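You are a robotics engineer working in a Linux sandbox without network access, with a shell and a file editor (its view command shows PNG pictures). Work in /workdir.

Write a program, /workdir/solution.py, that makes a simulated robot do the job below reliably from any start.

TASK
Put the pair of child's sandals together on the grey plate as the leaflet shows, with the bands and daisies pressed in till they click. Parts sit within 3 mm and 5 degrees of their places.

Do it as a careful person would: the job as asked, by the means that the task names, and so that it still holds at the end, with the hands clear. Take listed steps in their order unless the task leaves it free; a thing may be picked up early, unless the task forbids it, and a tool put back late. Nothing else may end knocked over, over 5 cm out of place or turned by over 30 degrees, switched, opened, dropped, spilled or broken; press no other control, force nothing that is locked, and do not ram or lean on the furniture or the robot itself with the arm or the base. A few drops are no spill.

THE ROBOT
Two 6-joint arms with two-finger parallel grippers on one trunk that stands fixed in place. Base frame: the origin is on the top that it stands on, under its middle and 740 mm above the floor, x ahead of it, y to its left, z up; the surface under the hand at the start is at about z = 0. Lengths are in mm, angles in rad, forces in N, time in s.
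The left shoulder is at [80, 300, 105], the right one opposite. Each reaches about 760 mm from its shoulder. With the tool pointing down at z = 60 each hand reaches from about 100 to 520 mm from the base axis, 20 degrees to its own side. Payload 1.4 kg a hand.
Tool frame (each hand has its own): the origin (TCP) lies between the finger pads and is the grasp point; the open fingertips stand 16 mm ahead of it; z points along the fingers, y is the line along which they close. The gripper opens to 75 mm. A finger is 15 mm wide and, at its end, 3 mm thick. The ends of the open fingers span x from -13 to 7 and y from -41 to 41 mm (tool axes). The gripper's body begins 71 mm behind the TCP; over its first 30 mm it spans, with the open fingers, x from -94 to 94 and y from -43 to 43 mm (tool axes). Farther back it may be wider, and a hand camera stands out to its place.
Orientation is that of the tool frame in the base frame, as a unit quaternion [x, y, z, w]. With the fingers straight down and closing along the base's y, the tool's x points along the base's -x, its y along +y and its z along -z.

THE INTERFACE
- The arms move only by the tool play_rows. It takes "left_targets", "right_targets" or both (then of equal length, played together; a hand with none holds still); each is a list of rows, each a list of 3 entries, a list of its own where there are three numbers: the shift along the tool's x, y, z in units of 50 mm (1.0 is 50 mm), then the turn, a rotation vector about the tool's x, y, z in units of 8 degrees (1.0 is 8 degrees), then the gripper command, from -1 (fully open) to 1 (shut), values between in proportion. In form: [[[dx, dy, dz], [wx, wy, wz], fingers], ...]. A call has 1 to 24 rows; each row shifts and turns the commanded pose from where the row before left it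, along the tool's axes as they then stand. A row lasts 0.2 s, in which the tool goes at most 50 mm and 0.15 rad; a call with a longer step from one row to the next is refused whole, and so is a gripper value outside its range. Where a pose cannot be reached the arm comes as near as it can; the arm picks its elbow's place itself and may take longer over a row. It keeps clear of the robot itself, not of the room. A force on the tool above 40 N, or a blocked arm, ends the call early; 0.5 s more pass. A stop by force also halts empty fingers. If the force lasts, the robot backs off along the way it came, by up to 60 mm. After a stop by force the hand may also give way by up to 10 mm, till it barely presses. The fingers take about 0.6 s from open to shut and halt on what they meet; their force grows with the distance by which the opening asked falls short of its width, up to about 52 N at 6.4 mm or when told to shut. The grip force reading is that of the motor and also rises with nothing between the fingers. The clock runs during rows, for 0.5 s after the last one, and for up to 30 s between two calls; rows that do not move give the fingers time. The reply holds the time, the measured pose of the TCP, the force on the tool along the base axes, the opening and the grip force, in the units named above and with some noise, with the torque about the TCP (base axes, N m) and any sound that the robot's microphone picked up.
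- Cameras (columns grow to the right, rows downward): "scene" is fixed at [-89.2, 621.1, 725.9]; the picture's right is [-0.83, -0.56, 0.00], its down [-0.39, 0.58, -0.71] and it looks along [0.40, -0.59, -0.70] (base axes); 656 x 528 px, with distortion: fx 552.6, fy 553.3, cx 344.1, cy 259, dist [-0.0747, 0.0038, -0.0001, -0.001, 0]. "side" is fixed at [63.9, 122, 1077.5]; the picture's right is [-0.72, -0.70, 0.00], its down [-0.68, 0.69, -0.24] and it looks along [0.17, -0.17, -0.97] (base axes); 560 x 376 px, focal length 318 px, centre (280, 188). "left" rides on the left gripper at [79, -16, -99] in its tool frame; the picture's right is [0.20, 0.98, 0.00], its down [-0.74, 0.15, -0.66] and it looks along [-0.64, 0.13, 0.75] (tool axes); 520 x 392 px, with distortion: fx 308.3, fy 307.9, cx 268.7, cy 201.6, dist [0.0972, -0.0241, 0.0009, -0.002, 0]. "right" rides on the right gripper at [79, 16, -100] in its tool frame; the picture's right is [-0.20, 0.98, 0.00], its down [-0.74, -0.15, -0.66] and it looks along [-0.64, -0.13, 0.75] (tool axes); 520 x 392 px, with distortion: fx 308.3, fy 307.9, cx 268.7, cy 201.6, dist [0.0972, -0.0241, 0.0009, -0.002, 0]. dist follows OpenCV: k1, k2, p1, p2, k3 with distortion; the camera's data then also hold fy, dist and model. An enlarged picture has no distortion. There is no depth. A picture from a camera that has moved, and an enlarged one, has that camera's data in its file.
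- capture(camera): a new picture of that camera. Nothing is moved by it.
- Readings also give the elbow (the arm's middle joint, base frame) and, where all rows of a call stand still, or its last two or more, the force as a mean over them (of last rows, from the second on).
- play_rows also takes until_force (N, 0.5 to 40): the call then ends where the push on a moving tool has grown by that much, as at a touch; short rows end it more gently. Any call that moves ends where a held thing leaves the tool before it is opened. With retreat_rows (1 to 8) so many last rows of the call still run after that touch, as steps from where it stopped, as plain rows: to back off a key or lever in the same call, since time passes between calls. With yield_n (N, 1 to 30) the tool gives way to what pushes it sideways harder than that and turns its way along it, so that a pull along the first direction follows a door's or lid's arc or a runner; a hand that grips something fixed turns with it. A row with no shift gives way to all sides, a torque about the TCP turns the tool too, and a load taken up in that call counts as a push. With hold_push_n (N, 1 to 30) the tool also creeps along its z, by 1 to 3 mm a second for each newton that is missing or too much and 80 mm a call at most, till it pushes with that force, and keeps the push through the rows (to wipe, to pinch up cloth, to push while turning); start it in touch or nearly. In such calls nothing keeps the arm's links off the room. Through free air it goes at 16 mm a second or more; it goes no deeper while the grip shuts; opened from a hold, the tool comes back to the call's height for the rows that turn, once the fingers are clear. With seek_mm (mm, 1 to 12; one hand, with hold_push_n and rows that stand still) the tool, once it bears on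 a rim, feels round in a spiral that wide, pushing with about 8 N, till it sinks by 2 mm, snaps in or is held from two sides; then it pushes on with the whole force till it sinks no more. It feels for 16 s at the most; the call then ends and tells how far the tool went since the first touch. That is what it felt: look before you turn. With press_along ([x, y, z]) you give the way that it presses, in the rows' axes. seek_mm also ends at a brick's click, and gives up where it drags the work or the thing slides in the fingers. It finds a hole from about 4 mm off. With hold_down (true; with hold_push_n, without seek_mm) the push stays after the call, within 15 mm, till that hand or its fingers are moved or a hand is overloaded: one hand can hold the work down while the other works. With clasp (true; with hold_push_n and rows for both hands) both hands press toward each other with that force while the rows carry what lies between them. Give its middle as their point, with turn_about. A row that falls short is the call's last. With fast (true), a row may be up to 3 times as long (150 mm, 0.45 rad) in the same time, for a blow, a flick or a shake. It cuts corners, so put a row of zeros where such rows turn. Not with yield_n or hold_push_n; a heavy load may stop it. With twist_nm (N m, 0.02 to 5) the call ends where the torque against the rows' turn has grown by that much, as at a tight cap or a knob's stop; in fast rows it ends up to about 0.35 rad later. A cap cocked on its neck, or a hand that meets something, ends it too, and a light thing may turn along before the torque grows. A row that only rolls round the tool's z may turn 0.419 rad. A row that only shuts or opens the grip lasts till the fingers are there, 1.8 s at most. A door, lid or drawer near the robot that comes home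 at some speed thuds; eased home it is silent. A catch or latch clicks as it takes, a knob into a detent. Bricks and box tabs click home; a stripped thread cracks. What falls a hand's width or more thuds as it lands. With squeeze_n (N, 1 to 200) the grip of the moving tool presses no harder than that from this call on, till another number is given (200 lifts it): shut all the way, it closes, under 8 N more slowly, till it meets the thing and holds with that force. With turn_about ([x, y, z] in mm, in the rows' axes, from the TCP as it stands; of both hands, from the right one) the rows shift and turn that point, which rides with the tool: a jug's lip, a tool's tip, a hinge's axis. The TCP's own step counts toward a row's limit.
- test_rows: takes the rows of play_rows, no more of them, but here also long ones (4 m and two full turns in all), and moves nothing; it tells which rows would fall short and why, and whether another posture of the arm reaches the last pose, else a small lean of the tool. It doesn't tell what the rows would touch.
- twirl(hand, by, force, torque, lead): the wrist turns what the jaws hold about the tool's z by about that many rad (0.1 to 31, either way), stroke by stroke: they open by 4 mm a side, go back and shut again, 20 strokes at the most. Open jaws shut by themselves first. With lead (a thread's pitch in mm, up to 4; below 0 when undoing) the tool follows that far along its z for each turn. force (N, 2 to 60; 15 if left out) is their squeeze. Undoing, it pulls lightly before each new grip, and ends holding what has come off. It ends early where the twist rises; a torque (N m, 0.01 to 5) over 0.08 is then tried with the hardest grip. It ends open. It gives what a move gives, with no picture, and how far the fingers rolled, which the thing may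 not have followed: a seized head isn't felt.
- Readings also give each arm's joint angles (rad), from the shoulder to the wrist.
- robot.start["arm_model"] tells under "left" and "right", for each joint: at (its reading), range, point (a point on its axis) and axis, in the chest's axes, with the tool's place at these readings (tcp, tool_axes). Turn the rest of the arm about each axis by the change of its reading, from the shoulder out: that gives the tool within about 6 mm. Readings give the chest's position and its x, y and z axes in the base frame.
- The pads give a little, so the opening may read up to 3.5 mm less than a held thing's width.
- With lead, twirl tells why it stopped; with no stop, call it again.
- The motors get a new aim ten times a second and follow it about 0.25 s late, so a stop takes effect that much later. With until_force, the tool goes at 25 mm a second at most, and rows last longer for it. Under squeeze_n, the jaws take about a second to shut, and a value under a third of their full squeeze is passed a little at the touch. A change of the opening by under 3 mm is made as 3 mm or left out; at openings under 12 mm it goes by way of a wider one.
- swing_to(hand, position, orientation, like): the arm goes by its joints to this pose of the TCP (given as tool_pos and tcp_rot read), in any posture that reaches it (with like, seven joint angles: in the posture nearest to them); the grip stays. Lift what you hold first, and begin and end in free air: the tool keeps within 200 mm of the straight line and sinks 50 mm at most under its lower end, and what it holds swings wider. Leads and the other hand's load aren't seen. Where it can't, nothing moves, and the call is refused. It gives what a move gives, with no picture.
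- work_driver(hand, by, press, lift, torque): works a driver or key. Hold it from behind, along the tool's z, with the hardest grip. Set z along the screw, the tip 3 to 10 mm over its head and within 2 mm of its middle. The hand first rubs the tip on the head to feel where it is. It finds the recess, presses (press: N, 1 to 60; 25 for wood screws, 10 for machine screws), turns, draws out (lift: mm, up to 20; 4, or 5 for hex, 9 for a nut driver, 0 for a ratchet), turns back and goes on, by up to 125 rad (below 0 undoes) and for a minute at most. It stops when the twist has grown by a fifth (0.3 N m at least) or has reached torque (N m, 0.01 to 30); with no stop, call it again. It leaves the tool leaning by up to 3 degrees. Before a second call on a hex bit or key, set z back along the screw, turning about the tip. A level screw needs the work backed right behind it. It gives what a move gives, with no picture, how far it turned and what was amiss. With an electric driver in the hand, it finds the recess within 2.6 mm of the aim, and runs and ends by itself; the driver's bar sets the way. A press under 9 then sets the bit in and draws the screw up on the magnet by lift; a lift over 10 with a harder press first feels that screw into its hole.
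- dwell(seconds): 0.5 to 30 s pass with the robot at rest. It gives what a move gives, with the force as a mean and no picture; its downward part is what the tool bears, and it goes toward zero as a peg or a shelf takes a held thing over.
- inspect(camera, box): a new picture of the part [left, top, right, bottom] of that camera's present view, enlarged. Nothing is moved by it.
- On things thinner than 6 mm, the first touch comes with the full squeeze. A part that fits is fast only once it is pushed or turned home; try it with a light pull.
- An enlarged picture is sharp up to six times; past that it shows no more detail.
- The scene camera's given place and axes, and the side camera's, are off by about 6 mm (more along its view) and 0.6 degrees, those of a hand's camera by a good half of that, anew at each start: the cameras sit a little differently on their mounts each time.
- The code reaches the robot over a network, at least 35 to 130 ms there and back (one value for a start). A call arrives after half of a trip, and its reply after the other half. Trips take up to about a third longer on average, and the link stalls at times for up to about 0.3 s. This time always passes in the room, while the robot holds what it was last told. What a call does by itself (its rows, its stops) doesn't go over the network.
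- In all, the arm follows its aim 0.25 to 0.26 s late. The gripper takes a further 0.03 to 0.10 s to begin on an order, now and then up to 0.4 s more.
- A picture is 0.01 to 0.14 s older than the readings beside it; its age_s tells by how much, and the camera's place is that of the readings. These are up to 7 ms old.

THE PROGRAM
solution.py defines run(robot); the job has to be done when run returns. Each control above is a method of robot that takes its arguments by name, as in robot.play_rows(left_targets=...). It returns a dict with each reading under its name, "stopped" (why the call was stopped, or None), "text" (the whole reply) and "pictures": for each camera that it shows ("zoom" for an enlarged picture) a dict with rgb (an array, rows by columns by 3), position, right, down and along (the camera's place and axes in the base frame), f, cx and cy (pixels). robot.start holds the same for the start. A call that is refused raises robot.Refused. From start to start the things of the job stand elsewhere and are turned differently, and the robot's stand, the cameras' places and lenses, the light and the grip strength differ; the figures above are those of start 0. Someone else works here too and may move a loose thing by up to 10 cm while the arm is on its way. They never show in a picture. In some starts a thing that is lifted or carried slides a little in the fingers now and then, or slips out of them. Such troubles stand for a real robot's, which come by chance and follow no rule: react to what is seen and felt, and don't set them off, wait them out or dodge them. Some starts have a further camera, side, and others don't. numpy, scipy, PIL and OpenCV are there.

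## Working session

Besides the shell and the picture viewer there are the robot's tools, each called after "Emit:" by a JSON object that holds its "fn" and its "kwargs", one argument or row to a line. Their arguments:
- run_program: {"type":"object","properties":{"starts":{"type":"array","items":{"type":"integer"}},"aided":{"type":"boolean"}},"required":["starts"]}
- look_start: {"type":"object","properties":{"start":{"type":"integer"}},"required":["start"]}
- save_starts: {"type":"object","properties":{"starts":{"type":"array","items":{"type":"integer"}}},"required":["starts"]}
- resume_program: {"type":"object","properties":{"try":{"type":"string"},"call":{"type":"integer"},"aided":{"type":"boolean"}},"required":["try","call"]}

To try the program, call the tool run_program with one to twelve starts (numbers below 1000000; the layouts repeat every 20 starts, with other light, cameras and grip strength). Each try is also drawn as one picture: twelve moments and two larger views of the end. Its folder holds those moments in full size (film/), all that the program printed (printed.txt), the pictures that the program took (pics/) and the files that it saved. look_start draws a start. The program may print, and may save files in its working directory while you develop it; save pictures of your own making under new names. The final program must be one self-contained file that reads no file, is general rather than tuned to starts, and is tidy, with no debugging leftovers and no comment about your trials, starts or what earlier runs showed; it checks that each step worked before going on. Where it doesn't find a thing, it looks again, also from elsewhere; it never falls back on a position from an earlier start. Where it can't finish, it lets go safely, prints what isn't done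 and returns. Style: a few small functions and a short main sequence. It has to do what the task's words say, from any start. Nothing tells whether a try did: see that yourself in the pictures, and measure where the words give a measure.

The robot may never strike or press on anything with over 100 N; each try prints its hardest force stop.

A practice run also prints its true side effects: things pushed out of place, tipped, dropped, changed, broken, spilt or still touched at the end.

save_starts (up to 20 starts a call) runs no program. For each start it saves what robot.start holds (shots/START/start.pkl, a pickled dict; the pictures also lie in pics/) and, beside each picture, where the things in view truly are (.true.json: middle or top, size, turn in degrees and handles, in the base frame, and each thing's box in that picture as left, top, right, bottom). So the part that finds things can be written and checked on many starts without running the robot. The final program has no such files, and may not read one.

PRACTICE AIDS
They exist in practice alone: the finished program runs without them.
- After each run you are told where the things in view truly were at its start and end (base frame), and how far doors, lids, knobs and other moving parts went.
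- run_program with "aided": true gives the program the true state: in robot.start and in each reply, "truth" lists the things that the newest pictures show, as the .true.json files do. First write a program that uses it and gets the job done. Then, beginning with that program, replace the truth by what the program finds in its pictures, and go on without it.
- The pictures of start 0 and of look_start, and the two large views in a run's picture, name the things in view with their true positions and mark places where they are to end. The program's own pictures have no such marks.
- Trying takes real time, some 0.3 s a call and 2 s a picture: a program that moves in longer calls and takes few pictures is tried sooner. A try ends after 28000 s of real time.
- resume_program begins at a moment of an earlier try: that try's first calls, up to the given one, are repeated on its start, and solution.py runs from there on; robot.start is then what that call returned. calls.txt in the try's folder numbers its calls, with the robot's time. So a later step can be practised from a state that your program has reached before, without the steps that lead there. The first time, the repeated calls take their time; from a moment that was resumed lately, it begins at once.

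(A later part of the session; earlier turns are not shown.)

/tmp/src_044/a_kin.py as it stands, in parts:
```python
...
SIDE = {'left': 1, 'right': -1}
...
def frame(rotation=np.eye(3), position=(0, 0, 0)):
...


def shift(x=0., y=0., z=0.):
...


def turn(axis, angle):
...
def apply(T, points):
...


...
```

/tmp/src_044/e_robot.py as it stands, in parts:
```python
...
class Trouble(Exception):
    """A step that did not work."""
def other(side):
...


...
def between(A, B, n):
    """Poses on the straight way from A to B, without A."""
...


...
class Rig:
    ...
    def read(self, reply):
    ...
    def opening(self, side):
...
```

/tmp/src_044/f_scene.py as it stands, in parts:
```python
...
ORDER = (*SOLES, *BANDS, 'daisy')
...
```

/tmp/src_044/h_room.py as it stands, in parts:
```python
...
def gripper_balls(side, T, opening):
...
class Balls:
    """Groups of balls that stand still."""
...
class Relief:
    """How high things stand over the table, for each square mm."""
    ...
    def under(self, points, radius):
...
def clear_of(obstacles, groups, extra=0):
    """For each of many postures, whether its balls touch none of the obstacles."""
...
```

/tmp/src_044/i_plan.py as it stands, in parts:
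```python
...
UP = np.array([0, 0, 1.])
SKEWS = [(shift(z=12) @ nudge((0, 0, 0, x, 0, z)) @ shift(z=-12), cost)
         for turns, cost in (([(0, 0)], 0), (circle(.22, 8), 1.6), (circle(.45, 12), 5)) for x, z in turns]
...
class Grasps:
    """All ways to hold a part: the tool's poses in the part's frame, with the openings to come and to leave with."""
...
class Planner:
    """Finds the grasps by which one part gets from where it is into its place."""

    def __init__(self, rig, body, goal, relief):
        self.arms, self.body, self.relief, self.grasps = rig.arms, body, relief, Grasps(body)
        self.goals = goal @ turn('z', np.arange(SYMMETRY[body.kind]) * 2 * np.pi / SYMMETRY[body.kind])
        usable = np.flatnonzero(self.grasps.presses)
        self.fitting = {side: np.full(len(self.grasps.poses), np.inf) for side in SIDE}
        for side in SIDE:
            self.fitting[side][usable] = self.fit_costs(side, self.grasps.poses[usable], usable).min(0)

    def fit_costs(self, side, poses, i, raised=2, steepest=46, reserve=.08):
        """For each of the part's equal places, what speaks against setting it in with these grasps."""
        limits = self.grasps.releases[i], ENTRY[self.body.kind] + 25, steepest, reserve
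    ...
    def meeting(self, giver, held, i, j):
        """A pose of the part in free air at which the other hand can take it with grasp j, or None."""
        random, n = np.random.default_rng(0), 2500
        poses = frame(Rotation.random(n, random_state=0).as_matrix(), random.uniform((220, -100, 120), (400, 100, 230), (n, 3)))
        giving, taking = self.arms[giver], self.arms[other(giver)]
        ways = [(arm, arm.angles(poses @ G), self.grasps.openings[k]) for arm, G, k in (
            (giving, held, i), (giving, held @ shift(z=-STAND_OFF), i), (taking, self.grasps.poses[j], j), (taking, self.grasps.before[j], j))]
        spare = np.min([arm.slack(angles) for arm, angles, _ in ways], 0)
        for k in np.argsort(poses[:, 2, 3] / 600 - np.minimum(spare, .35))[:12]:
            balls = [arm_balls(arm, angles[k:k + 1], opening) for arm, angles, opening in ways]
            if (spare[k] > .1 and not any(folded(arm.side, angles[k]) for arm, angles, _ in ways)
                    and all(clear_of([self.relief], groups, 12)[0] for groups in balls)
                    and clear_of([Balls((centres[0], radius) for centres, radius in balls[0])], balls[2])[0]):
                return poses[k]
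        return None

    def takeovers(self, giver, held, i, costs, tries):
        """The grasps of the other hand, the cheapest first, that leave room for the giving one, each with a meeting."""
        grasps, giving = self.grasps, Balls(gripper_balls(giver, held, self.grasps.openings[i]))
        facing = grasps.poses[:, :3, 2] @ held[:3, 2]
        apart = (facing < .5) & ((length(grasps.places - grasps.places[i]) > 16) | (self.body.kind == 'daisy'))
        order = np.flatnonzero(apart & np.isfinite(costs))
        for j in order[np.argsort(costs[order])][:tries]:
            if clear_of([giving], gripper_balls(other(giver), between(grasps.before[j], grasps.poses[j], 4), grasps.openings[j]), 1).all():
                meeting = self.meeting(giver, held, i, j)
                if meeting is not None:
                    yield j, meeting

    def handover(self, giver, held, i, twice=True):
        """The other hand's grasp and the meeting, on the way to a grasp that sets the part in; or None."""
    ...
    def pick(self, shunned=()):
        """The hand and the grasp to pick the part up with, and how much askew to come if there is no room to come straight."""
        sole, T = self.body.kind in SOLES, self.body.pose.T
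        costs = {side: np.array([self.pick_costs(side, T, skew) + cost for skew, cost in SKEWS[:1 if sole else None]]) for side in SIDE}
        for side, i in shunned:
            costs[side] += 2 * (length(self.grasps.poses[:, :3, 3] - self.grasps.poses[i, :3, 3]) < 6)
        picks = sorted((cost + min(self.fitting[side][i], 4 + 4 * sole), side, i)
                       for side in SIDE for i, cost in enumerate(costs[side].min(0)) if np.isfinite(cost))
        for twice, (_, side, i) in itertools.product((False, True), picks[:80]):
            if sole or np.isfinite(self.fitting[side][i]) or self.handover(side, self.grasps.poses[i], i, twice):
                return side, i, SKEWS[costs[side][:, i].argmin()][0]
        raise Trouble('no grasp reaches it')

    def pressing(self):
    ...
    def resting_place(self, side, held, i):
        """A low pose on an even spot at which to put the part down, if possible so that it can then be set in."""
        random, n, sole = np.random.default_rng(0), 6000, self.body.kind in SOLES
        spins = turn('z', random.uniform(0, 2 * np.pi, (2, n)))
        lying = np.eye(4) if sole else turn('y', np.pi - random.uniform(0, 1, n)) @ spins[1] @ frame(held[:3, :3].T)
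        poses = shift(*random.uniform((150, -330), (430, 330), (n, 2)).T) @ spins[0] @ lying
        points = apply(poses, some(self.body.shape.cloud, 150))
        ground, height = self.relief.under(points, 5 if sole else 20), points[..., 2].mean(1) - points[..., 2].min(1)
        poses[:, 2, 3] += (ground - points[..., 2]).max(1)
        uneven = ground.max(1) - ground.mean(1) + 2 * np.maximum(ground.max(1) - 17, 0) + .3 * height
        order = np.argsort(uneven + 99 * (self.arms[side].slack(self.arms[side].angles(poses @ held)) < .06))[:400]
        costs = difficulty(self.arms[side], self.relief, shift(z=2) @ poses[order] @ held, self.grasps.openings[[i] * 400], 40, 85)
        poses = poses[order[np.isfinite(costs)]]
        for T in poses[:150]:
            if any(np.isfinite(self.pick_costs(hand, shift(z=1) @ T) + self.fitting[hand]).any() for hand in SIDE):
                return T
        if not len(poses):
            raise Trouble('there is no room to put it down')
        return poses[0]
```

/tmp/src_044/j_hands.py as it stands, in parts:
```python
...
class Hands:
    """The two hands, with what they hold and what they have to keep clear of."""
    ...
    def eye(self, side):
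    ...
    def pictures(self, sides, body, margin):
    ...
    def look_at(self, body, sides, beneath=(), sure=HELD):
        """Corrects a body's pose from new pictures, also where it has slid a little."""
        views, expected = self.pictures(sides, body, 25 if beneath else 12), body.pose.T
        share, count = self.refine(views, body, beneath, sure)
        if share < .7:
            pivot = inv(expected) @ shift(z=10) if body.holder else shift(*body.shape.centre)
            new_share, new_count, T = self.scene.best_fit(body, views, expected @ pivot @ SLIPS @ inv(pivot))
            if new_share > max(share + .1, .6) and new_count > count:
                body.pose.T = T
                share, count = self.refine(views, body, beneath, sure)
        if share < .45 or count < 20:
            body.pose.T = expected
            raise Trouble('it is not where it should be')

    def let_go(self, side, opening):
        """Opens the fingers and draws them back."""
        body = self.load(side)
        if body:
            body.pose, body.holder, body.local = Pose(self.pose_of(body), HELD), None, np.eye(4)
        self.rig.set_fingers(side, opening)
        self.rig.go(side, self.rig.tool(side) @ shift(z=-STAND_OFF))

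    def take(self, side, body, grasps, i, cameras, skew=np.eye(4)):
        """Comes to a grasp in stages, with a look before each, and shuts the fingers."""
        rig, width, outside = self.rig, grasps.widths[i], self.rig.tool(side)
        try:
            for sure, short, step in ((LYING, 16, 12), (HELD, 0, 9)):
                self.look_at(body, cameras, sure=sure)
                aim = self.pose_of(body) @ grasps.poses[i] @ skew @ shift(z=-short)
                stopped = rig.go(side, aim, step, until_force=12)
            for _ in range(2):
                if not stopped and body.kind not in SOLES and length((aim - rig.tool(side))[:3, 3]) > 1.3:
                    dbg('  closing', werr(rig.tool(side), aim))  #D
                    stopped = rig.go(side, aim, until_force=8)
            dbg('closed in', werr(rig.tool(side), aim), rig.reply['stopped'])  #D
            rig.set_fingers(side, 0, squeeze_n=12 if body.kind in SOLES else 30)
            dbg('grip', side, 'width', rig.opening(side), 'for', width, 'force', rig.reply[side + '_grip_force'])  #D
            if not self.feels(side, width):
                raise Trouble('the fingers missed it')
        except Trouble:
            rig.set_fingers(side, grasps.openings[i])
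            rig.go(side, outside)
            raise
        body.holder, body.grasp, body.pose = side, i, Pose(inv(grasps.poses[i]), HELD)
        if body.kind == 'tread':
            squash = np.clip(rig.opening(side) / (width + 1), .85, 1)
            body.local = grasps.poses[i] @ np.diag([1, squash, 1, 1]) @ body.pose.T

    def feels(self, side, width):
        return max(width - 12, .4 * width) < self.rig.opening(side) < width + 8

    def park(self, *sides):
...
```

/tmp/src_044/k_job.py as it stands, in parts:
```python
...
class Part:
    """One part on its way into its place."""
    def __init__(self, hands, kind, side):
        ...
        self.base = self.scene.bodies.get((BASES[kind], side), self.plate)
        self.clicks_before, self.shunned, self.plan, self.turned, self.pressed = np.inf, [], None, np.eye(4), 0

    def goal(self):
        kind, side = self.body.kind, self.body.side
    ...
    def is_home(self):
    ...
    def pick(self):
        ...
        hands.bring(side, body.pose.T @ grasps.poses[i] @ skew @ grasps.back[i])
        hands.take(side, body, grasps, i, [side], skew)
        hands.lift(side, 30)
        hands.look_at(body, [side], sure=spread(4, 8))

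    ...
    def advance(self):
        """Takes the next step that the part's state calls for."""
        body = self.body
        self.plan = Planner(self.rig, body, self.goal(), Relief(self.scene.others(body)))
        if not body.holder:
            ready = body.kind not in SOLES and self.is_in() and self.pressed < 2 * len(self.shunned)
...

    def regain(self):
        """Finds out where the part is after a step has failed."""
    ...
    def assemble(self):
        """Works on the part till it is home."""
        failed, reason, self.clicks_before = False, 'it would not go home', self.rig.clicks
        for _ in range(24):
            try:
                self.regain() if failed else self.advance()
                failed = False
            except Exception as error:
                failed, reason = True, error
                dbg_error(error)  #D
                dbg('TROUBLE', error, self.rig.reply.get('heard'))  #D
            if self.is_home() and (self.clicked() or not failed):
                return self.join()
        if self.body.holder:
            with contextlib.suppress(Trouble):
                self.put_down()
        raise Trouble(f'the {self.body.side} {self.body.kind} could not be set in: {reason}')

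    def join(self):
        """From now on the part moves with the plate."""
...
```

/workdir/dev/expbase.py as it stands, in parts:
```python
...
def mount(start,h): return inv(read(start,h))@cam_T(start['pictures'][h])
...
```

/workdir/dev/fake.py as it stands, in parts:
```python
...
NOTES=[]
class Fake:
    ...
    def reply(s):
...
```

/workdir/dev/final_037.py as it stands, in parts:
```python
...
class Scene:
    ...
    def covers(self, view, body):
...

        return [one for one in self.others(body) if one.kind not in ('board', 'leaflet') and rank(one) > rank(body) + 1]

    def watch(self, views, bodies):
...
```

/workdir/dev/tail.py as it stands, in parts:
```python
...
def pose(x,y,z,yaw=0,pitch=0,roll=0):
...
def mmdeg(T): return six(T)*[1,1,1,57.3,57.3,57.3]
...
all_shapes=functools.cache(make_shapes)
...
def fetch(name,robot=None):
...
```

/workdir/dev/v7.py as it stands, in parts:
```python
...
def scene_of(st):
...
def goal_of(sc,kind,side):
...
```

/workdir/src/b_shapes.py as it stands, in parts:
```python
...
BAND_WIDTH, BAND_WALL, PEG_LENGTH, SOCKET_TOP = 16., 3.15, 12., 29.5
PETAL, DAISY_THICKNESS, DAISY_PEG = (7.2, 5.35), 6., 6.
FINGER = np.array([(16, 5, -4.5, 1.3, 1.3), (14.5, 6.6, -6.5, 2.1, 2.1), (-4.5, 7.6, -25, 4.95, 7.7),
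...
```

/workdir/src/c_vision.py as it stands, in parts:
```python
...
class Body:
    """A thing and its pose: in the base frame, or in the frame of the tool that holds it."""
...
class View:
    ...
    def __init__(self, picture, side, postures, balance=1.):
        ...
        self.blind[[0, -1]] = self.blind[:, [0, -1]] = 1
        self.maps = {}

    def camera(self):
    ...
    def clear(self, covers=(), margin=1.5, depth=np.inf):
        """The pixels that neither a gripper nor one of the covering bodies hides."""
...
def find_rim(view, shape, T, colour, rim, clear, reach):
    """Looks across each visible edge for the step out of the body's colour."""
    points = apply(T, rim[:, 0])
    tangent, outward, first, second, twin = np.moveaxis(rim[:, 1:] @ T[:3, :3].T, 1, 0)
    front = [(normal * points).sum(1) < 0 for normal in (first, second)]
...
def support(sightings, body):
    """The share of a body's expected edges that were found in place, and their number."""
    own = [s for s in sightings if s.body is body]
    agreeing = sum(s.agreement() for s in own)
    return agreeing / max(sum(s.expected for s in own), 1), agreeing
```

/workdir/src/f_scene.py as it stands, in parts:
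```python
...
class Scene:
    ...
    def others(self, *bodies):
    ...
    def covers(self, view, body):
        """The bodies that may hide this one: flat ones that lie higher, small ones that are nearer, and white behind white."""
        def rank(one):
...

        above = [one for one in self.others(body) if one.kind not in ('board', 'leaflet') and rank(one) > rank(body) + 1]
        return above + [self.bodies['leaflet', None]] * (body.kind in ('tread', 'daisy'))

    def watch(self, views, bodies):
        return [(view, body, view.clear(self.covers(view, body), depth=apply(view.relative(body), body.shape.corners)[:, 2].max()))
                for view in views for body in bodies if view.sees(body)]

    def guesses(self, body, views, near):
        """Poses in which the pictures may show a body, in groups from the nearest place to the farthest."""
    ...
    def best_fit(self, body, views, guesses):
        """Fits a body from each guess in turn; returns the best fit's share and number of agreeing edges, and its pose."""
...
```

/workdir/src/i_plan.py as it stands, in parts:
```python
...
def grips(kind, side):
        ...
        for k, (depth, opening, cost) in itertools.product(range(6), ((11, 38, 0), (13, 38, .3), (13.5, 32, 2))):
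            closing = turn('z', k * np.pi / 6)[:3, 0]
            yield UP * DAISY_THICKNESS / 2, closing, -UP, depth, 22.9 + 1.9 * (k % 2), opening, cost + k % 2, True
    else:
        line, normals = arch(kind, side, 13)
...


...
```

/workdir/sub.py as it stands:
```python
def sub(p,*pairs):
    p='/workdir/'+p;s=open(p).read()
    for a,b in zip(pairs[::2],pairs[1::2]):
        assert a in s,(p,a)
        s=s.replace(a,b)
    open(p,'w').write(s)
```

View /workdir/pics/m.png

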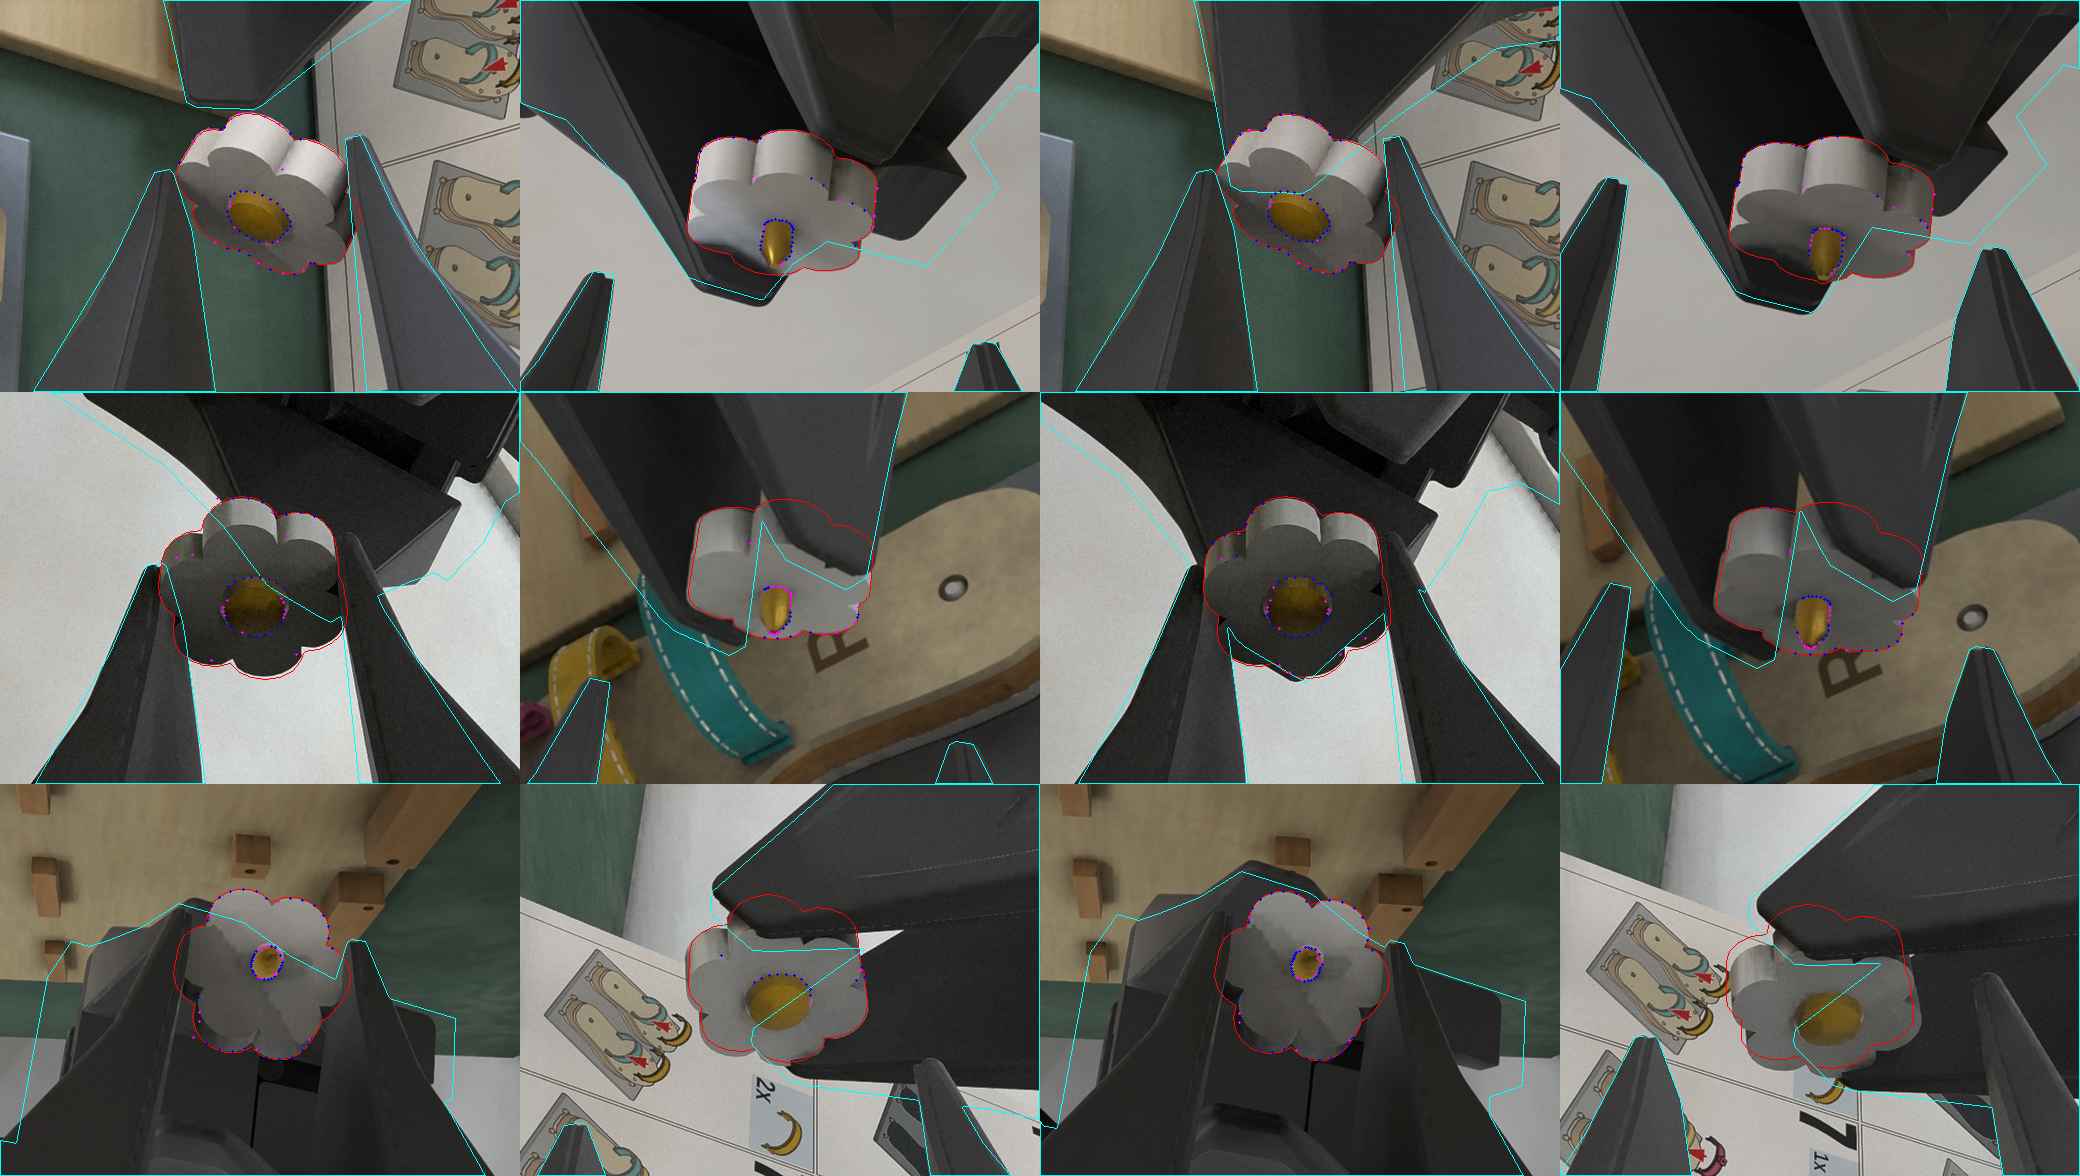

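```bash
cd /workdir; cat > /tmp/e.py <<'E'
import sys; sys.path.insert(0,'/workdir')
from sub import sub
sub('src/c_vision.py',"""        self.maps = {}
""","""        self.maps, self.off_paper = {}, 1
""","""    points = apply(T, rim[:, 0])
    tangent,""","""    points, clear = apply(T, rim[:, 0]), clear & view.off_paper if colour in ('white', 'plain') else clear
    tangent,""")
sub('src/f_scene.py','''flat ones that lie higher, small ones that are nearer, and white behind white."""''','''flat ones that lie higher and small ones that are nearer."""''',
'''        above = [one for one in self.others(body) if one.kind not in ('board', 'leaflet') and rank(one) > rank(body) + 1]
        return above + [self.bodies['leaflet', None]] * (body.kind in ('tread', 'daisy'))
''','''        return [one for one in self.others(body) if one.kind not in ('board', 'leaflet') and rank(one) > rank(body) + 1]
''','''    def watch(self, views, bodies):
''','''    def watch(self, views, bodies):
        """Each picture with each body in it and the pixels that can show that body."""
        for view in views:
            view.off_paper = view.clear([self.bodies['leaflet', None]], depth=0)
''')
sub('src/i_plan.py','''            closing = turn('z', k * np.pi / 6)[:3, 0]
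            yield UP * DAISY_THICKNESS / 2, closing, -UP, depth, 22.9 + 1.9 * (k % 2), opening, cost + k % 2, True
''','''            yield UP * DAISY_THICKNESS / 2, turn('z', k * np.pi / 6)[:3, 0], -UP, depth, DAISY_WIDTH, opening, cost + .2 * (k % 2), True
''')
sub('src/b_shapes.py','PETAL, DAISY_THICKNESS, DAISY_PEG = (7.2, 5.35), 6., 6.','PETAL, DAISY_WIDTH, DAISY_THICKNESS, DAISY_PEG = (7.2, 5.35), 23., 6., 6.')
E
python /tmp/e.py; cd dev; python d6.py | tail -6
cat > d7.py <<'E'
from lib import *
sh=all_shapes();b=Body('daisy','left',sh['daisy','left'],np.eye(4));G=Grasps(b)
print(len(G.poses))
def tips(side,T,w): return np.vstack([c for c,r in gripper_balls(side,T,w)])
for i in np.flatnonzero((G.poses[:,2,2]>.7)&(abs(G.poses[:,0,1])>.99)&(G.poses[:,0,1]>0)):
    tree=cKDTree(tips('left',G.poses[i],23));t2=cKDTree(tips('left',G.poses[i],G.openings[i]))
    js=np.flatnonzero(G.poses[:,2,2]<-.68)
    d=np.array([min(t.query(tips('right',G.poses[j],w),distance_upper_bound=20)[0].min() for t in (tree,t2) for w in (23,G.openings[j])) for j in js])
    o=np.argsort(-d)[:4]
    print(G.poses[i][:3,2].round(2),G.costs[i],[(d>x).sum().item() for x in (3,4,5,6,8)],[(d[k].round(1).item(),G.costs[js[k]].item(),G.poses[js[k]][:3,2].round(1).tolist()) for k in o])
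E
python d7.py
```

```text
044_start49 149 [(91, 100)] [-1.5  1.8 -1.6  2.4 -0.3  1.2]
044_start49 151 [(62, 64)] [-0.5  0.3  1.2  2.6  0.2  1.1]
044_start49 152 [(62, 65), (23, 29)] [-0.4  0.1 -0.1  1.9  0.1  0.9]
044_start49 153 [(60, 65), (9, 11)] [ 0.3 -0.6  0.4  0.3 -0.4  1.6]
044_start49 156 [(60, 65), (16, 19)] [-0.5  0.4  0.1  3.   0.7  0.4]
044_start49 159 [(62, 67), (13, 15)] [ 0.4 -0.5  0.2  1.3 -0.1  1.5]
864
[ 0. -0.  1.] 0.0 [16, 4, 0, 0, 0] [(4.8, 2.2, [-0.3, 0.0, -1.0]), (4.8, 2.2, [0.3, -0.0, -1.0]), (4.8, 0.5, [0.3, -0.0, -1.0]), (4.8, 0.5, [-0.3, 0.0, -1.0])]
[ 0.   -0.26  0.97] 0.0 [4, 0, 0, 0, 0] [(4.0, 2.2, [-0.3, 0.0, -1.0]), (4.0, 2.2, [0.3, -0.0, -1.0]), (3.7, 0.5, [0.3, -0.0, -1.0]), (3.7, 0.5, [-0.3, 0.0, -1.0])]
[ 0.   -0.5   0.87] 0.0 [0, 0, 0, 0, 0] [(3.0, 2.2, [-0.3, 0.0, -1.0]), (3.0, 2.2, [0.3, -0.0, -1.0]), (2.6, 0.5, [-0.3, 0.0, -1.0]), (2.6, 0.5, [0.3, -0.0, -1.0])]
[ 0.   -0.71  0.71] 0.0 [0, 0, 0, 0, 0] [(1.6, 2.2, [-0.3, 0.0, -1.0]), (1.6, 2.2, [0.3, -0.0, -1.0]), (1.2, 0.2, [-0.3, 0.0, -1.0]), (1.2, 0.2, [0.3, -0.0, -1.0])]
[0.   0.71 0.71] 0.0 [18, 6, 2, 0, 0] [(5.0, 2.2, [-0.3, 0.0, -1.0]), (5.0, 2.2, [0.3, -0.0, -1.0]), (4.9, 0.5, [0.3, -0.0, -1.0]), (4.9, 0.5, [-0.3, 0.0, -1.0])]
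[0.   0.5  0.87] 0.0 [28, 16, 4, 0, 0] [(5.6, 0.5, [0.3, -0.0, -1.0]), (5.6, 0.5, [-0.3, 0.0, -1.0]), (5.6, 2.2, [-0.3, 0.0, -1.0]), (5.6, 2.2, [0.3, -0.0, -1.0])]
[0.   0.26 0.97] 0.0 [28, 18, 4, 0, 0] [(5.6, 2.2, [-0.3, 0.0, -1.0]), (5.6, 2.2, [0.3, -0.0, -1.0]), (5.6, 0.5, [0.3, -0.0, -1.0]), (5.6, 0.5, [-0.3, 0.0, -1.0])]
[ 0. -0.  1.] 0.3 [26, 16, 4, 0, 0] [(5.4, 0.5, [0.3, -0.0, -1.0]), (5.4, 0.5, [-0.3, 0.0, -1.0]), (5.4, 2.2, [-0.3, 0.0, -1.0]), (5.4, 2.2, [0.3, -0.0, -1.0])]
[ 0.   -0.26  0.97] 0.3 [14, 4, 0, 0, 0] [(4.6, 0.5, [0.3, -0.0, -1.0]), (4.6, 0.5, [-0.3, 0.0, -1.0]), (4.5, 2.2, [-0.3, 0.0, -1.0]), (4.5, 2.2, [0.3, -0.0, -1.0])]
[ 0.   -0.5   0.87] 0.3 [4, 0, 0, 0, 0] [(3.6, 2.2, [-0.3, 0.0, -1.0]), (3.6, 2.2, [0.3, -0.0, -1.0]), (3.4, 0.5, [0.3, -0.0, -1.0]), (3.4, 0.5, [-0.3, 0.0, -1.0])]
[ 0.   -0.71  0.71] 0.3 [0, 0, 0, 0, 0] [(2.2, 2.2, [-0.3, 0.0, -1.0]), (2.2, 2.2, [0.3, -0.0, -1.0]), (2.0, 0.5, [0.3, -0.0, -1.0]), (2.0, 0.5, [-0.3, 0.0, -1.0])]
[0.   0.71 0.71] 0.3 [16, 4, 0, 0, 0] [(4.9, 0.5, [0.3, -0.0, -1.0]), (4.9, 0.5, [-0.3, 0.0, -1.0]), (4.9, 2.2, [-0.3, 0.0, -1.0]), (4.9, 2.2, [0.3, -0.0, -1.0])]
[0.   0.5  0.87] 0.3 [28, 16, 4, 0, 0] [(5.7, 0.5, [0.3, -0.0, -1.0]), (5.7, 0.5, [-0.3, 0.0, -1.0]), (5.7, 2.2, [-0.3, 0.0, -1.0]), (5.7, 2.2, [0.3, -0.0, -1.0])]
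[0.   0.26 0.97] 0.3 [34, 28, 16, 4, 0] [(6.4, 2.2, [-0.3, 0.0, -1.0]), (6.4, 2.2, [0.3, -0.0, -1.0]), (6.4, 0.5, [0.3, -0.0, -1.0]), (6.4, 0.5, [-0.3, 0.0, -1.0])]
[ 0. -0.  1.] 2.0 [28, 16, 4, 0, 0] [(5.6, 2.2, [-0.3, 0.0, -1.0]), (5.6, 2.2, [0.3, -0.0, -1.0]), (5.5, 0.5, [0.3, -0.0, -1.0]), (5.5, 0.5, [-0.3, 0.0, -1.0])]
[ 0.   -0.26  0.97] 2.0 [16, 4, 0, 0, 0] [(4.6, 0.5, [0.3, -0.0, -1.0]), (4.6, 0.5, [-0.3, 0.0, -1.0]), (4.6, 2.2, [-0.3, 0.0, -1.0]), (4.6, 2.2, [0.3, -0.0, -1.0])]
[ 0.   -0.5   0.87] 2.0 [4, 0, 0, 0, 0] [(3.7, 2.2, [-0.3, 0.0, -1.0]), (3.7, 2.2, [0.3, -0.0, -1.0]), (3.4, 0.5, [0.3, -0.0, -1.0]), (3.4, 0.5, [-0.3, 0.0, -1.0])]
[ 0.   -0.71  0.71] 2.0 [0, 0, 0, 0, 0] [(2.3, 2.2, [-0.3, 0.0, -1.0]), (2.3, 2.2, [0.3, -0.0, -1.0]), (2.1, 0.5, [0.3, -0.0, -1.0]), (2.1, 0.5, [-0.3, 0.0, -1.0])]
[0.   0.71 0.71] 2.0 [16, 4, 0, 0, 0] [(4.8, 0.5, [0.3, -0.0, -1.0]), (4.8, 0.5, [-0.3, 0.0, -1.0]), (4.8, 2.2, [-0.3, 0.0, -1.0]), (4.8, 2.2, [0.3, -0.0, -1.0])]
[0.   0.5  0.87] 2.0 [28, 16, 4, 0, 0] [(5.7, 0.5, [0.3, -0.0, -1.0]), (5.7, 0.5, [-0.3, 0.0, -1.0]), (5.7, 2.2, [-0.3, 0.0, -1.0]), (5.7, 2.2, [0.3, -0.0, -1.0])]
[0.   0.26 0.97] 2.0 [34, 28, 18, 4, 0] [(6.4, 2.2, [-0.3, 0.0, -1.0]), (6.4, 2.2, [0.3, -0.0, -1.0]), (6.4, 0.5, [0.3, -0.0, -1.0]), (6.4, 0.5, [-0.3, 0.0, -1.0])]
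```

```bash
cd /workdir; cat > /tmp/e.py <<'E'
import sys; sys.path.insert(0,'/workdir')
from sub import sub
sub('src/c_vision.py','''    """The share of a body's expected edges that were found in place, and their number."""''',
'''    """The share of a body's expected edges that were found in place (one half if none are in sight), and their number."""''',
'return agreeing / max(sum(s.expected for s in own), 1), agreeing','return (agreeing + 3) / (sum(s.expected for s in own) + 6), agreeing')
sub('src/j_hands.py','if share < .45 or count < 20:','if share < .45:',
'''            if not self.feels(side, width):
''','''            if not self.feels(side, width, 2 if body.holder and width > BAND_WALL else 8):
''','''    def feels(self, side, width):
        return max(width - 12, .4 * width) < self.rig.opening(side) < width + 8
''','''    def feels(self, side, width, excess=8):
        return max(width - 12, .4 * width) < self.rig.opening(side) < width + excess
''')
sub('src/i_plan.py','''    """Finds the grasps by which one part gets from where it is into its place."""

    def __init__(self, rig, body, goal, relief):
        self.arms, self.body, self.relief, self.grasps = rig.arms, body, relief, Grasps(body)
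''','''    """Finds the grasps by which one part gets from where it is into its place; after each setback, somewhat other ones."""

    def __init__(self, rig, body, goal, relief, setbacks):
        self.arms, self.body, self.relief, self.grasps, self.setbacks = rig.arms, body, relief, Grasps(body), setbacks
''','''        random, n = np.random.default_rng(0), 2500
        poses = frame(Rotation.random(n, random_state=0).as_matrix(), random.uniform((220, -100, 120), (400, 100, 230), (n, 3)))
''','''        random, n = np.random.default_rng(self.setbacks), 2500
        poses = frame(Rotation.random(n, random).as_matrix(), random.uniform((220, -100, 120), (400, 100, 230), (n, 3)))
''','''        for k in np.argsort(poses[:, 2, 3] / 600 - np.minimum(spare, .35))[:12]:
''','''        against_white = (poses @ self.grasps.poses[j] @ taking.mount.T)[:, 2, 2] * (self.body.kind == 'daisy')
        for k in np.argsort(poses[:, 2, 3] / 600 - np.minimum(spare, .35) + .1 * against_white)[:12]:
''','''        grasps, giving = self.grasps, Balls(gripper_balls(giver, held, self.grasps.openings[i]))
        facing = grasps.poses[:, :3, 2] @ held[:3, 2]
''','''        grasps, taker = self.grasps, other(giver)
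        opened, shut = [Balls(gripper_balls(giver, held, width)) for width in (grasps.openings[i], grasps.widths[i])]
        facing = grasps.poses[:, :3, 2] @ held[:3, 2]
''','''        for j in order[np.argsort(costs[order])][:tries]:
            if clear_of([giving], gripper_balls(other(giver), between(grasps.before[j], grasps.poses[j], 4), grasps.openings[j]), 1).all():
''','''        order = order[np.argsort(costs[order] + np.random.default_rng(self.setbacks).random(len(order)) * bool(self.setbacks))]
        for room, j in itertools.product((.5, -1), order[:tries]):
            if (clear_of([opened, shut], gripper_balls(taker, grasps.poses[[j]], grasps.widths[j]), room)[0]
                    and clear_of([opened, shut], gripper_balls(taker, between(grasps.before[j], grasps.poses[j], 4), grasps.openings[j]), 1).all()):
''','''        random, n, sole = np.random.default_rng(0), 6000''','''        random, n, sole = np.random.default_rng(self.setbacks), 6000''')
sub('src/k_job.py','''self.pressed = np.inf, [], None, np.eye(4), 0
''','''self.pressed = np.inf, [], None, np.eye(4), 0
        self.setbacks = 0
''','Relief(self.scene.others(body)))\n        if not body.holder','Relief(self.scene.others(body)), self.setbacks)\n        if not body.holder')
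E
python /tmp/e.py; cd dev; cat > d8.py <<'E'
from lib import *
import re
for d in sorted(glob.glob('/workdir/runs/04[14]*')+glob.glob('/workdir/runs/03[358]*')):
    fs=sorted(glob.glob(d+'/cp*.pkl'),key=lambda f:int(re.findall(r'cp(\d+)',f)[0]))
    P=np.array([mmdeg(fetch(f).scene.bodies['plate',None].pose.T) for f in (fs[0],fs[len(fs)//2],fs[-1])])
    print(d[-11:],np.ptp(P,axis=0).round(1),end=';')
E
python d8.py
```

```text
/033_start2 [0.5 0.2 0.9 0.1 0.3 0.5];/033_start3 [0.3 3.1 0.9 0.1 0.2 0.5];/033_start4 [0.9 1.2 0.4 0.  0.2 0.7];/033_start5 [2.3 0.8 1.1 0.8 0.6 0.1];035_start10 [4.  1.3 2.3 0.2 1.  0.5];035_start11 [1.3 2.2 0.5 0.3 0.4 0.7];/035_start6 [1.5 1.  1.1 0.8 0.7 0.8];/035_start7 [1.  0.3 1.4 0.4 0.1 0.1];/035_start8 [0.5 1.7 1.5 0.5 0.5 0.5];/035_start9 [0.7 0.9 0.5 0.4 0.4 0.7];038_start10 [0.9 0.8 0.2 0.4 0.2 0.2];038_start12 [3.7 0.2 1.  0.7 0.6 1. ];038_start13 [0.6 0.8 0.2 0.1 0.6 0.4];038_start17 [1.4 0.3 1.2 0.3 0.3 0.1];/038_start6 [0.8 0.7 1.2 0.4 0.3 0.2];/038_start7 [1.2 1.1 0.5 0.2 0.3 0.5];041_start10 [0.5 1.6 2.7 0.1 0.5 0.2];041_start14 [0.3 1.  0.9 0.3 0.4 0.4];041_start15 [2.5 1.1 1.5 0.2 0.3 0.7];041_start16 [1.  0.2 1.6 0.8 0.5 0.9];041_start18 [0.4 0.5 1.1 0.1 0.3 0.4];041_start19 [1.8 0.3 1.  0.5 0.5 0.2];/041_start5 [2.7 4.2 1.8 0.7 0.6 0.1];044_start40 [1.2 0.6 0.2 0.4 0.9 0.2];044_start41 [1.4 1.5 1.1 0.3 0.3 0.3];044_start42 [1.1 0.4 0.8 0.  0.3 0.3];044_start43 [0.7 0.1 1.  0.1 0.3 0.1];044_start44 [1.3 1.  0.4 0.5 0.2 0.2];044_start45 [0.9 2.4 1.  0.1 0.4 0.7];044_start46 [0.3 0.7 0.8 0.  0.3 0.4];044_start47 [1.2 1.  1.  0.2 0.3 0.2];044_start48 [0.7 1.6 1.  0.1 0.3 0.1];044_start49 [0.2 0.5 1.1 0.1 0.2 0.1];044_start50 [0.1 1.5 1.6 0.1 0.4 0.3];044_start51 [1.  0.9 0.3 0.4 0.6 0.4];
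```

```bash
cd /workdir/dev; ls /tmp/sc*.pkl | wc -l; (timeout 560 python fake.py 0 1 2 4 5 7 9 10 > /tmp/f1.txt 2>&1 &  timeout 560 python fake.py 12 14 16 17 3 8 11 13 15 18 19 > /tmp/f2.txt 2>&1; wait); cat /tmp/f1.txt /tmp/f2.txt | sed 's/| tr.*| in\([lr]\)\(.*| in\)/.. in\1\2/'
```

```text
19
0 66 681 .. inl Lp14e0.95 R40 >17 Pl11 | inr Rp3 L67 >42 Pr12 | mil L15e0.88 >15 Pl11 | mir R0 >4 Pr12 | tol Lp29 R69 >14 Pr12 | tor Rp24SKEW L39! >24 Pr12 | dal L16 >16 Pr12 | dar R2 >2 Pr12
1 63 665 .. inl Lp13 R56 >35 Pl11 | inr Rp0 L101 >15 Pr12 | mil L0 >1 Pl11 | mir R13 >11 Pr12 | tol Lp7 R44! >35 Pl11 | tor R15 >12 Pr12 | dal L17 >11 Pl11 | dar R16 >14 Pr12
2 70 702 .. inl Lp2 R66 >13 Pl11 | inr Rp13 L62 >12 Pr12 | mil Lp0 R48 >16 Pl11 | mir Rp14 L39 >28 Pr12 | tol L0 >2 Pl11 | tor R0 >7 Pr12 | dal L2 >0 Pl11 | dar R1 >1 Pr12
4 64 659 .. inl Lp14 R45 >8 Pl11 | inr R0 >1 Pr12 | mil L14 >16 Pl11 | mir R0 >3 Pr12 | tol L15 >13 Pl11 | tor Rp7 L52 >19 Pr12 | dal L2 >2 Pl11 | dar R1 >2 Pr12
5 73 686 .. inl Lp9 R56 >32 Pr11 | inr Rp16SKEW L67 >44 Pr11 | mil L14 >7 Pr11 | mir R0 >1 Pr11 | tol Lp30 R58 >3 Pr11 | tor Rp40 L52 >31 Pr11 | dal R2 >2 Pr11 | dar R1 >0 Pr11
7 65 704 .. inl Lp29 R58 >32 Pl11 | inr R19SKEW >13 Pl11 | mil Lp5 R64 >25 Pl11 | mir R29 >30 Pl11 | tol Lp22 R61! L87 >1 Pl11 | tor R14 >10 Pl11 | dal L1 >1 Pl11 | dar R16 >14 Pl11
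9 96 636 .. inr R15 >14 Pr12 | inl Lp15 R47 >23 Pl11 | mil Lp2 R94 >17 Pl11 | mir R1 >3 Pr12 | tol Lp22 R64 >41 Pl11 | tor R15 >16 Pr12 | dar R1 >2 Pr12 | dal NO GRASP REACHES IT
12 68 671 .. inl Lp9 R38 L90 >15 Pr11 | inr Rp20 L47 >20 Pr11 | mil L29 >30 Pr11 | mir R0 >2 Pr11 | tol L14 >14 Pr11 | tor R0 >3 Pr11 | dal L16 >15 Pr11 | dar R1 >2 Pr11
14 71 656 .. inl L0 >1 Pl11 | inr R45 >1 Pr12 | mir R0 >0 Pr12 | mil Lp14 R51 >11 Pl11 | tol Lp30 R66 >11 Pl11 | tor R0 >0 Pr12 | dal L16 >11 Pl11 | dar R1 >4 Pr12
16 68 755 .. inr Rp12 L94! >13 Pl11 | inl Lp14 R79! >19 Pl11 | mil Lp0 R59 >27 Pl11 | mir R15 >13 Pl11 | tor R55SKEW L57 R81 L29 >21 Pl11 | tol Lp20 R64! >38 Pl13 | dal L3 >1 Pl13 | dar R16 >12 Pl11
17 64 712 .. inl Lp19 R49 >36 Pl11 | inr Rp14 L53 >18 Pl11 | mil L0 >2 Pl11 | mir R14e0.80 >16 Pl11 | tor Rp7 L26 >2 Pl11 | tol Lp20e0.94 R72! >41 Pl11 | dal L1 >4 Pl11 | dar R41 >19 Pl11
3 71 690 .. inl Lp20 R70 L87 R94 noway noway >18 Pl11 | inr Rp15 L40! >31 Pl11 | mil L0 >1 Pl11 | mir R29e0.91 >32 Pl11 | tol L15e0.91SKEW >9 Pl11 | tor R15 >18 Pl11 | dal L1 >1 Pl11 | dar R15 >12 Pl11
8 64 697 .. inl Lp14 R24 >13 Pl11 | inr Rp32 L58! >32 Pr12 | mil Lp14 R82 >15 Pl11 | mir R14 >10 Pr12 | tol Lp7 R59! >38 Pl11 | tor R15 >16 Pr12 | dal L3 >1 Pl11 | dar R2 >4 Pr12
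11 71 725 .. inr Rp15 L90 >17 Pr12 | inl Lp12 R75 >15 Pl11 | mil Lp15 R54 >16 Pl11 | mir Rp15 L81 >14 Pr12 | tol L0 >3 Pl11 | tor Rp7 L52 >11 Pr12 | dar R1 >5 Pr12 | dal L10SKEW >16 Pl11
13 68 674 .. inl L1 >1 Pl12 | inr Rp14 L56 >16 Pr11 | mil L0 >2 Pl12 | mir R0 >1 Pr11 | tol L11SKEW >2 Pl12 | tor Rp7 L47! R59 >47 Pr11 | dal L2 >1 Pl12 | dar R1 >3 Pr11
```

```bash
cd /workdir; cat > /tmp/e.py <<'E'
import sys; sys.path.insert(0,'/workdir')
from sub import sub
sub('src/i_plan.py','''        opened, shut = [Balls(gripper_balls(giver, held, width)) for width in (grasps.openings[i], grasps.widths[i])]
''','''        giving = Balls(gripper_balls(giver, held, grasps.openings[i]) + gripper_balls(giver, held, grasps.widths[i]))
''','''        for room, j in itertools.product((.5, -1), order[:tries]):
            if (clear_of([opened, shut], gripper_balls(taker, grasps.poses[[j]], grasps.widths[j]), room)[0]
                    and clear_of([opened, shut], gripper_balls(taker, between(grasps.before[j], grasps.poses[j], 4), grasps.openings[j]), 1).all()):
''','''        for room, j in itertools.product((1, -1), order[:tries]):
            way = (grasps.poses[[j]], grasps.widths[j]), (between(grasps.before[j], grasps.poses[j], 4), grasps.openings[j])
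            if all(clear_of([giving], gripper_balls(taker, *stage), room).all() for stage in way):
''')
E
python /tmp/e.py; cd dev; cat > d9.py <<'E'
from fake import *
def trial(st,T,side='left'):
    rig,sc,views=scene_of(st);del views;t0=time.time()
    for b in sc.bodies.values(): b.local=np.eye(4)
    rig.robot=Fake(rig);rig.lag=dict.fromkeys(SIDE,np.zeros(6));rig.clicks=0;rig.fingers=dict.fromkeys(SIDE,-1.);rig.read(rig.robot.reply())
    hands=Hands(rig,sc);NOTES.clear()
    for k,b in sc.bodies.items():
        if k[0] in ORDER and k!=('daisy',side): b.pose.T=goal_of(sc,*k)
    p=Part(hands,'daisy',side);p.clicks_before=0
    if T is not None:
        p.body.pose.T=T;pts=apply(T,p.body.shape.cloud);T[2,3]+=(Relief(sc.others(p.body)).under(pts,1)-pts[:,2]).max()
    try:
        for _ in range(10):
            p.advance()
            if p.is_home(): break
        else: NOTES.append('STUCK')
    except Trouble as e: NOTES.append(str(e).upper())
    print(st,round(time.time()-t0),T is not None and mmdeg(T).round(),' '.join(NOTES),flush=True)
r=np.random.default_rng(int(sys.argv[1]))
if sys.argv[1]=='0': trial(9,None)
for k in range(9):
    st=r.choice(NEW);T=shift(r.uniform(220,460),r.uniform(-380,380))@turn('z',r.uniform(0,6.3))@turn('x',np.radians([180,155,90][k%3]))@turn('z',r.uniform(0,6.3))
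    trial(int(st),T,['left','right'][k%2])
E
(timeout 560 python d9.py 0 > /tmp/f1.txt 2>&1 &  timeout 560 python d9.py 1 > /tmp/f2.txt 2>&1; wait); cat /tmp/f1.txt /tmp/f2.txt
```

```text
9 67 False R28SKEW DOWN L8 >28 Pl11
16 6 [ 285. -349.   16.  145.  106.   -0.] R0 L90 >13 Pl13
10 6 [ 439.   81.   18. -135.  -89.   27.] L8 R96 >15 Pr13
9 22 [ 416. -378.   20.   78.  -48.  -30.] R26SKEW DOWN R11 >17 Pl11
17 6 [ 395. -247.   16.  -95. -153.    0.] R0 L84 >2 Pl11
0 6 [ 321. -358.   19.   24.  157.  -21.] R9 L93 >15 Pr12
4 31 [375.  88.  16.  39. 103. 103.] L14 R79! DOWN R0 L73 >15 Pr12
14 8 [ 385.  114.    8. -106. -146.    0.] L0 R91 >13 Pl11
17 6 [ 252.  168.   88. -123.  -99.  -17.] R36 L77 >16 Pl11
7 17 [433. 330.  20. -71.  56. -19.] L26SKEW DOWN L6 R55 >32 Pl11
7 7 [ 448. -270.   15.   76. -163.    0.] R0 L96 >2 Pl11
9 7 [ 322.  249.   19. -140.   66.   -4.] L10 R77 >13 Pr12
1 24 [401.  29.  20. -12.  91.  34.] L23!SKEW R63! L77 >12 Pl11
0 1 [ 293.  -35.   16. -119.  135.   -0.] NO GRASP REACHES IT
16 6 [ 283.  190.   11. -128.   96.  -24.] L32!SKEW R68 >30 Pl13
2 24 [455. 351.  20. -83. -54.  74.] NO GRASP REACHES IT
17 7 [ 259.  357.   15.  -55. -171.   -0.] L0 R71 >30 Pl11
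4 6 [ 370.  210.   18.  100. -142.  -38.] L20 R92 >3 Pr12
7 12 [347. -31.  34.  25.  98. -81.] R60SKEW >29 Pl11
```

```bash
cd /workdir; cat > /tmp/e.py <<'E'
import sys; sys.path.insert(0,'/workdir')
from sub import sub
sub('src/i_plan.py','''        for twice, (_, side, i) in itertools.product((False, True), picks[:80]):
            if sole or np.isfinite(self.fitting[side][i]) or self.handover(side, self.grasps.poses[i], i, twice):
                return side, i, SKEWS[costs[side][:, i].argmin()][0]
        raise Trouble('no grasp reaches it')
''','''        if not picks:
            raise Trouble('no grasp reaches it')
        side, i = next(((side, i) for twice, (_, side, i) in itertools.product((False, True), picks[:80])
                        if sole or np.isfinite(self.fitting[side][i]) or self.handover(side, self.grasps.poses[i], i, twice)), picks[0][1:])
        return side, i, SKEWS[costs[side][:, i].argmin()][0]
''')
sub('src/j_hands.py','''    def let_go(self''','''    def is_turned_over(self, daisy, side):
        """Whether a near look shows that a daisy lies the other way up; its pose is then corrected."""
        share, _, T = self.scene.best_fit(daisy, self.pictures([side], daisy, 12), daisy.pose.T @ [np.eye(4), TURNED_OVER])
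        turned = share > .6 and T[:3, 2] @ daisy.pose.T[:3, 2] < 0
        daisy.pose.T = T if turned else daisy.pose.T
        return turned

    def let_go(self''')
sub('src/k_job.py','''        hands.take(side, body, grasps, i, [side], skew)
''','''        if body.kind == 'daisy' and hands.is_turned_over(body, side):
            return
        hands.take(side, body, grasps, i, [side], skew)
''','''        failed, reason, self.clicks_before = False, 'it would not go home', self.rig.clicks
        for _ in range(24):
            try:
                self.regain() if failed else self.advance()
                failed = False
            except Exception as error:
                failed, reason = True, error
''','''        failed, reason, self.clicks_before = 0, 'it would not go home', self.rig.clicks
        for _ in range(36):
            try:
                self.regain() if failed else self.advance()
                failed = 0
            except Exception as error:
                failed, reason, self.setbacks = failed + 1, error, self.setbacks + 1
''','''                return self.join()
''','''                return self.join()
            if failed > 4:
                break
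''')
E
python /tmp/e.py; ./build.sh dev/tail.py dev/devrun.py; echo '{"cp":["044_start49",875]}' > dev/cfg.json
```

```text
(no output)
```

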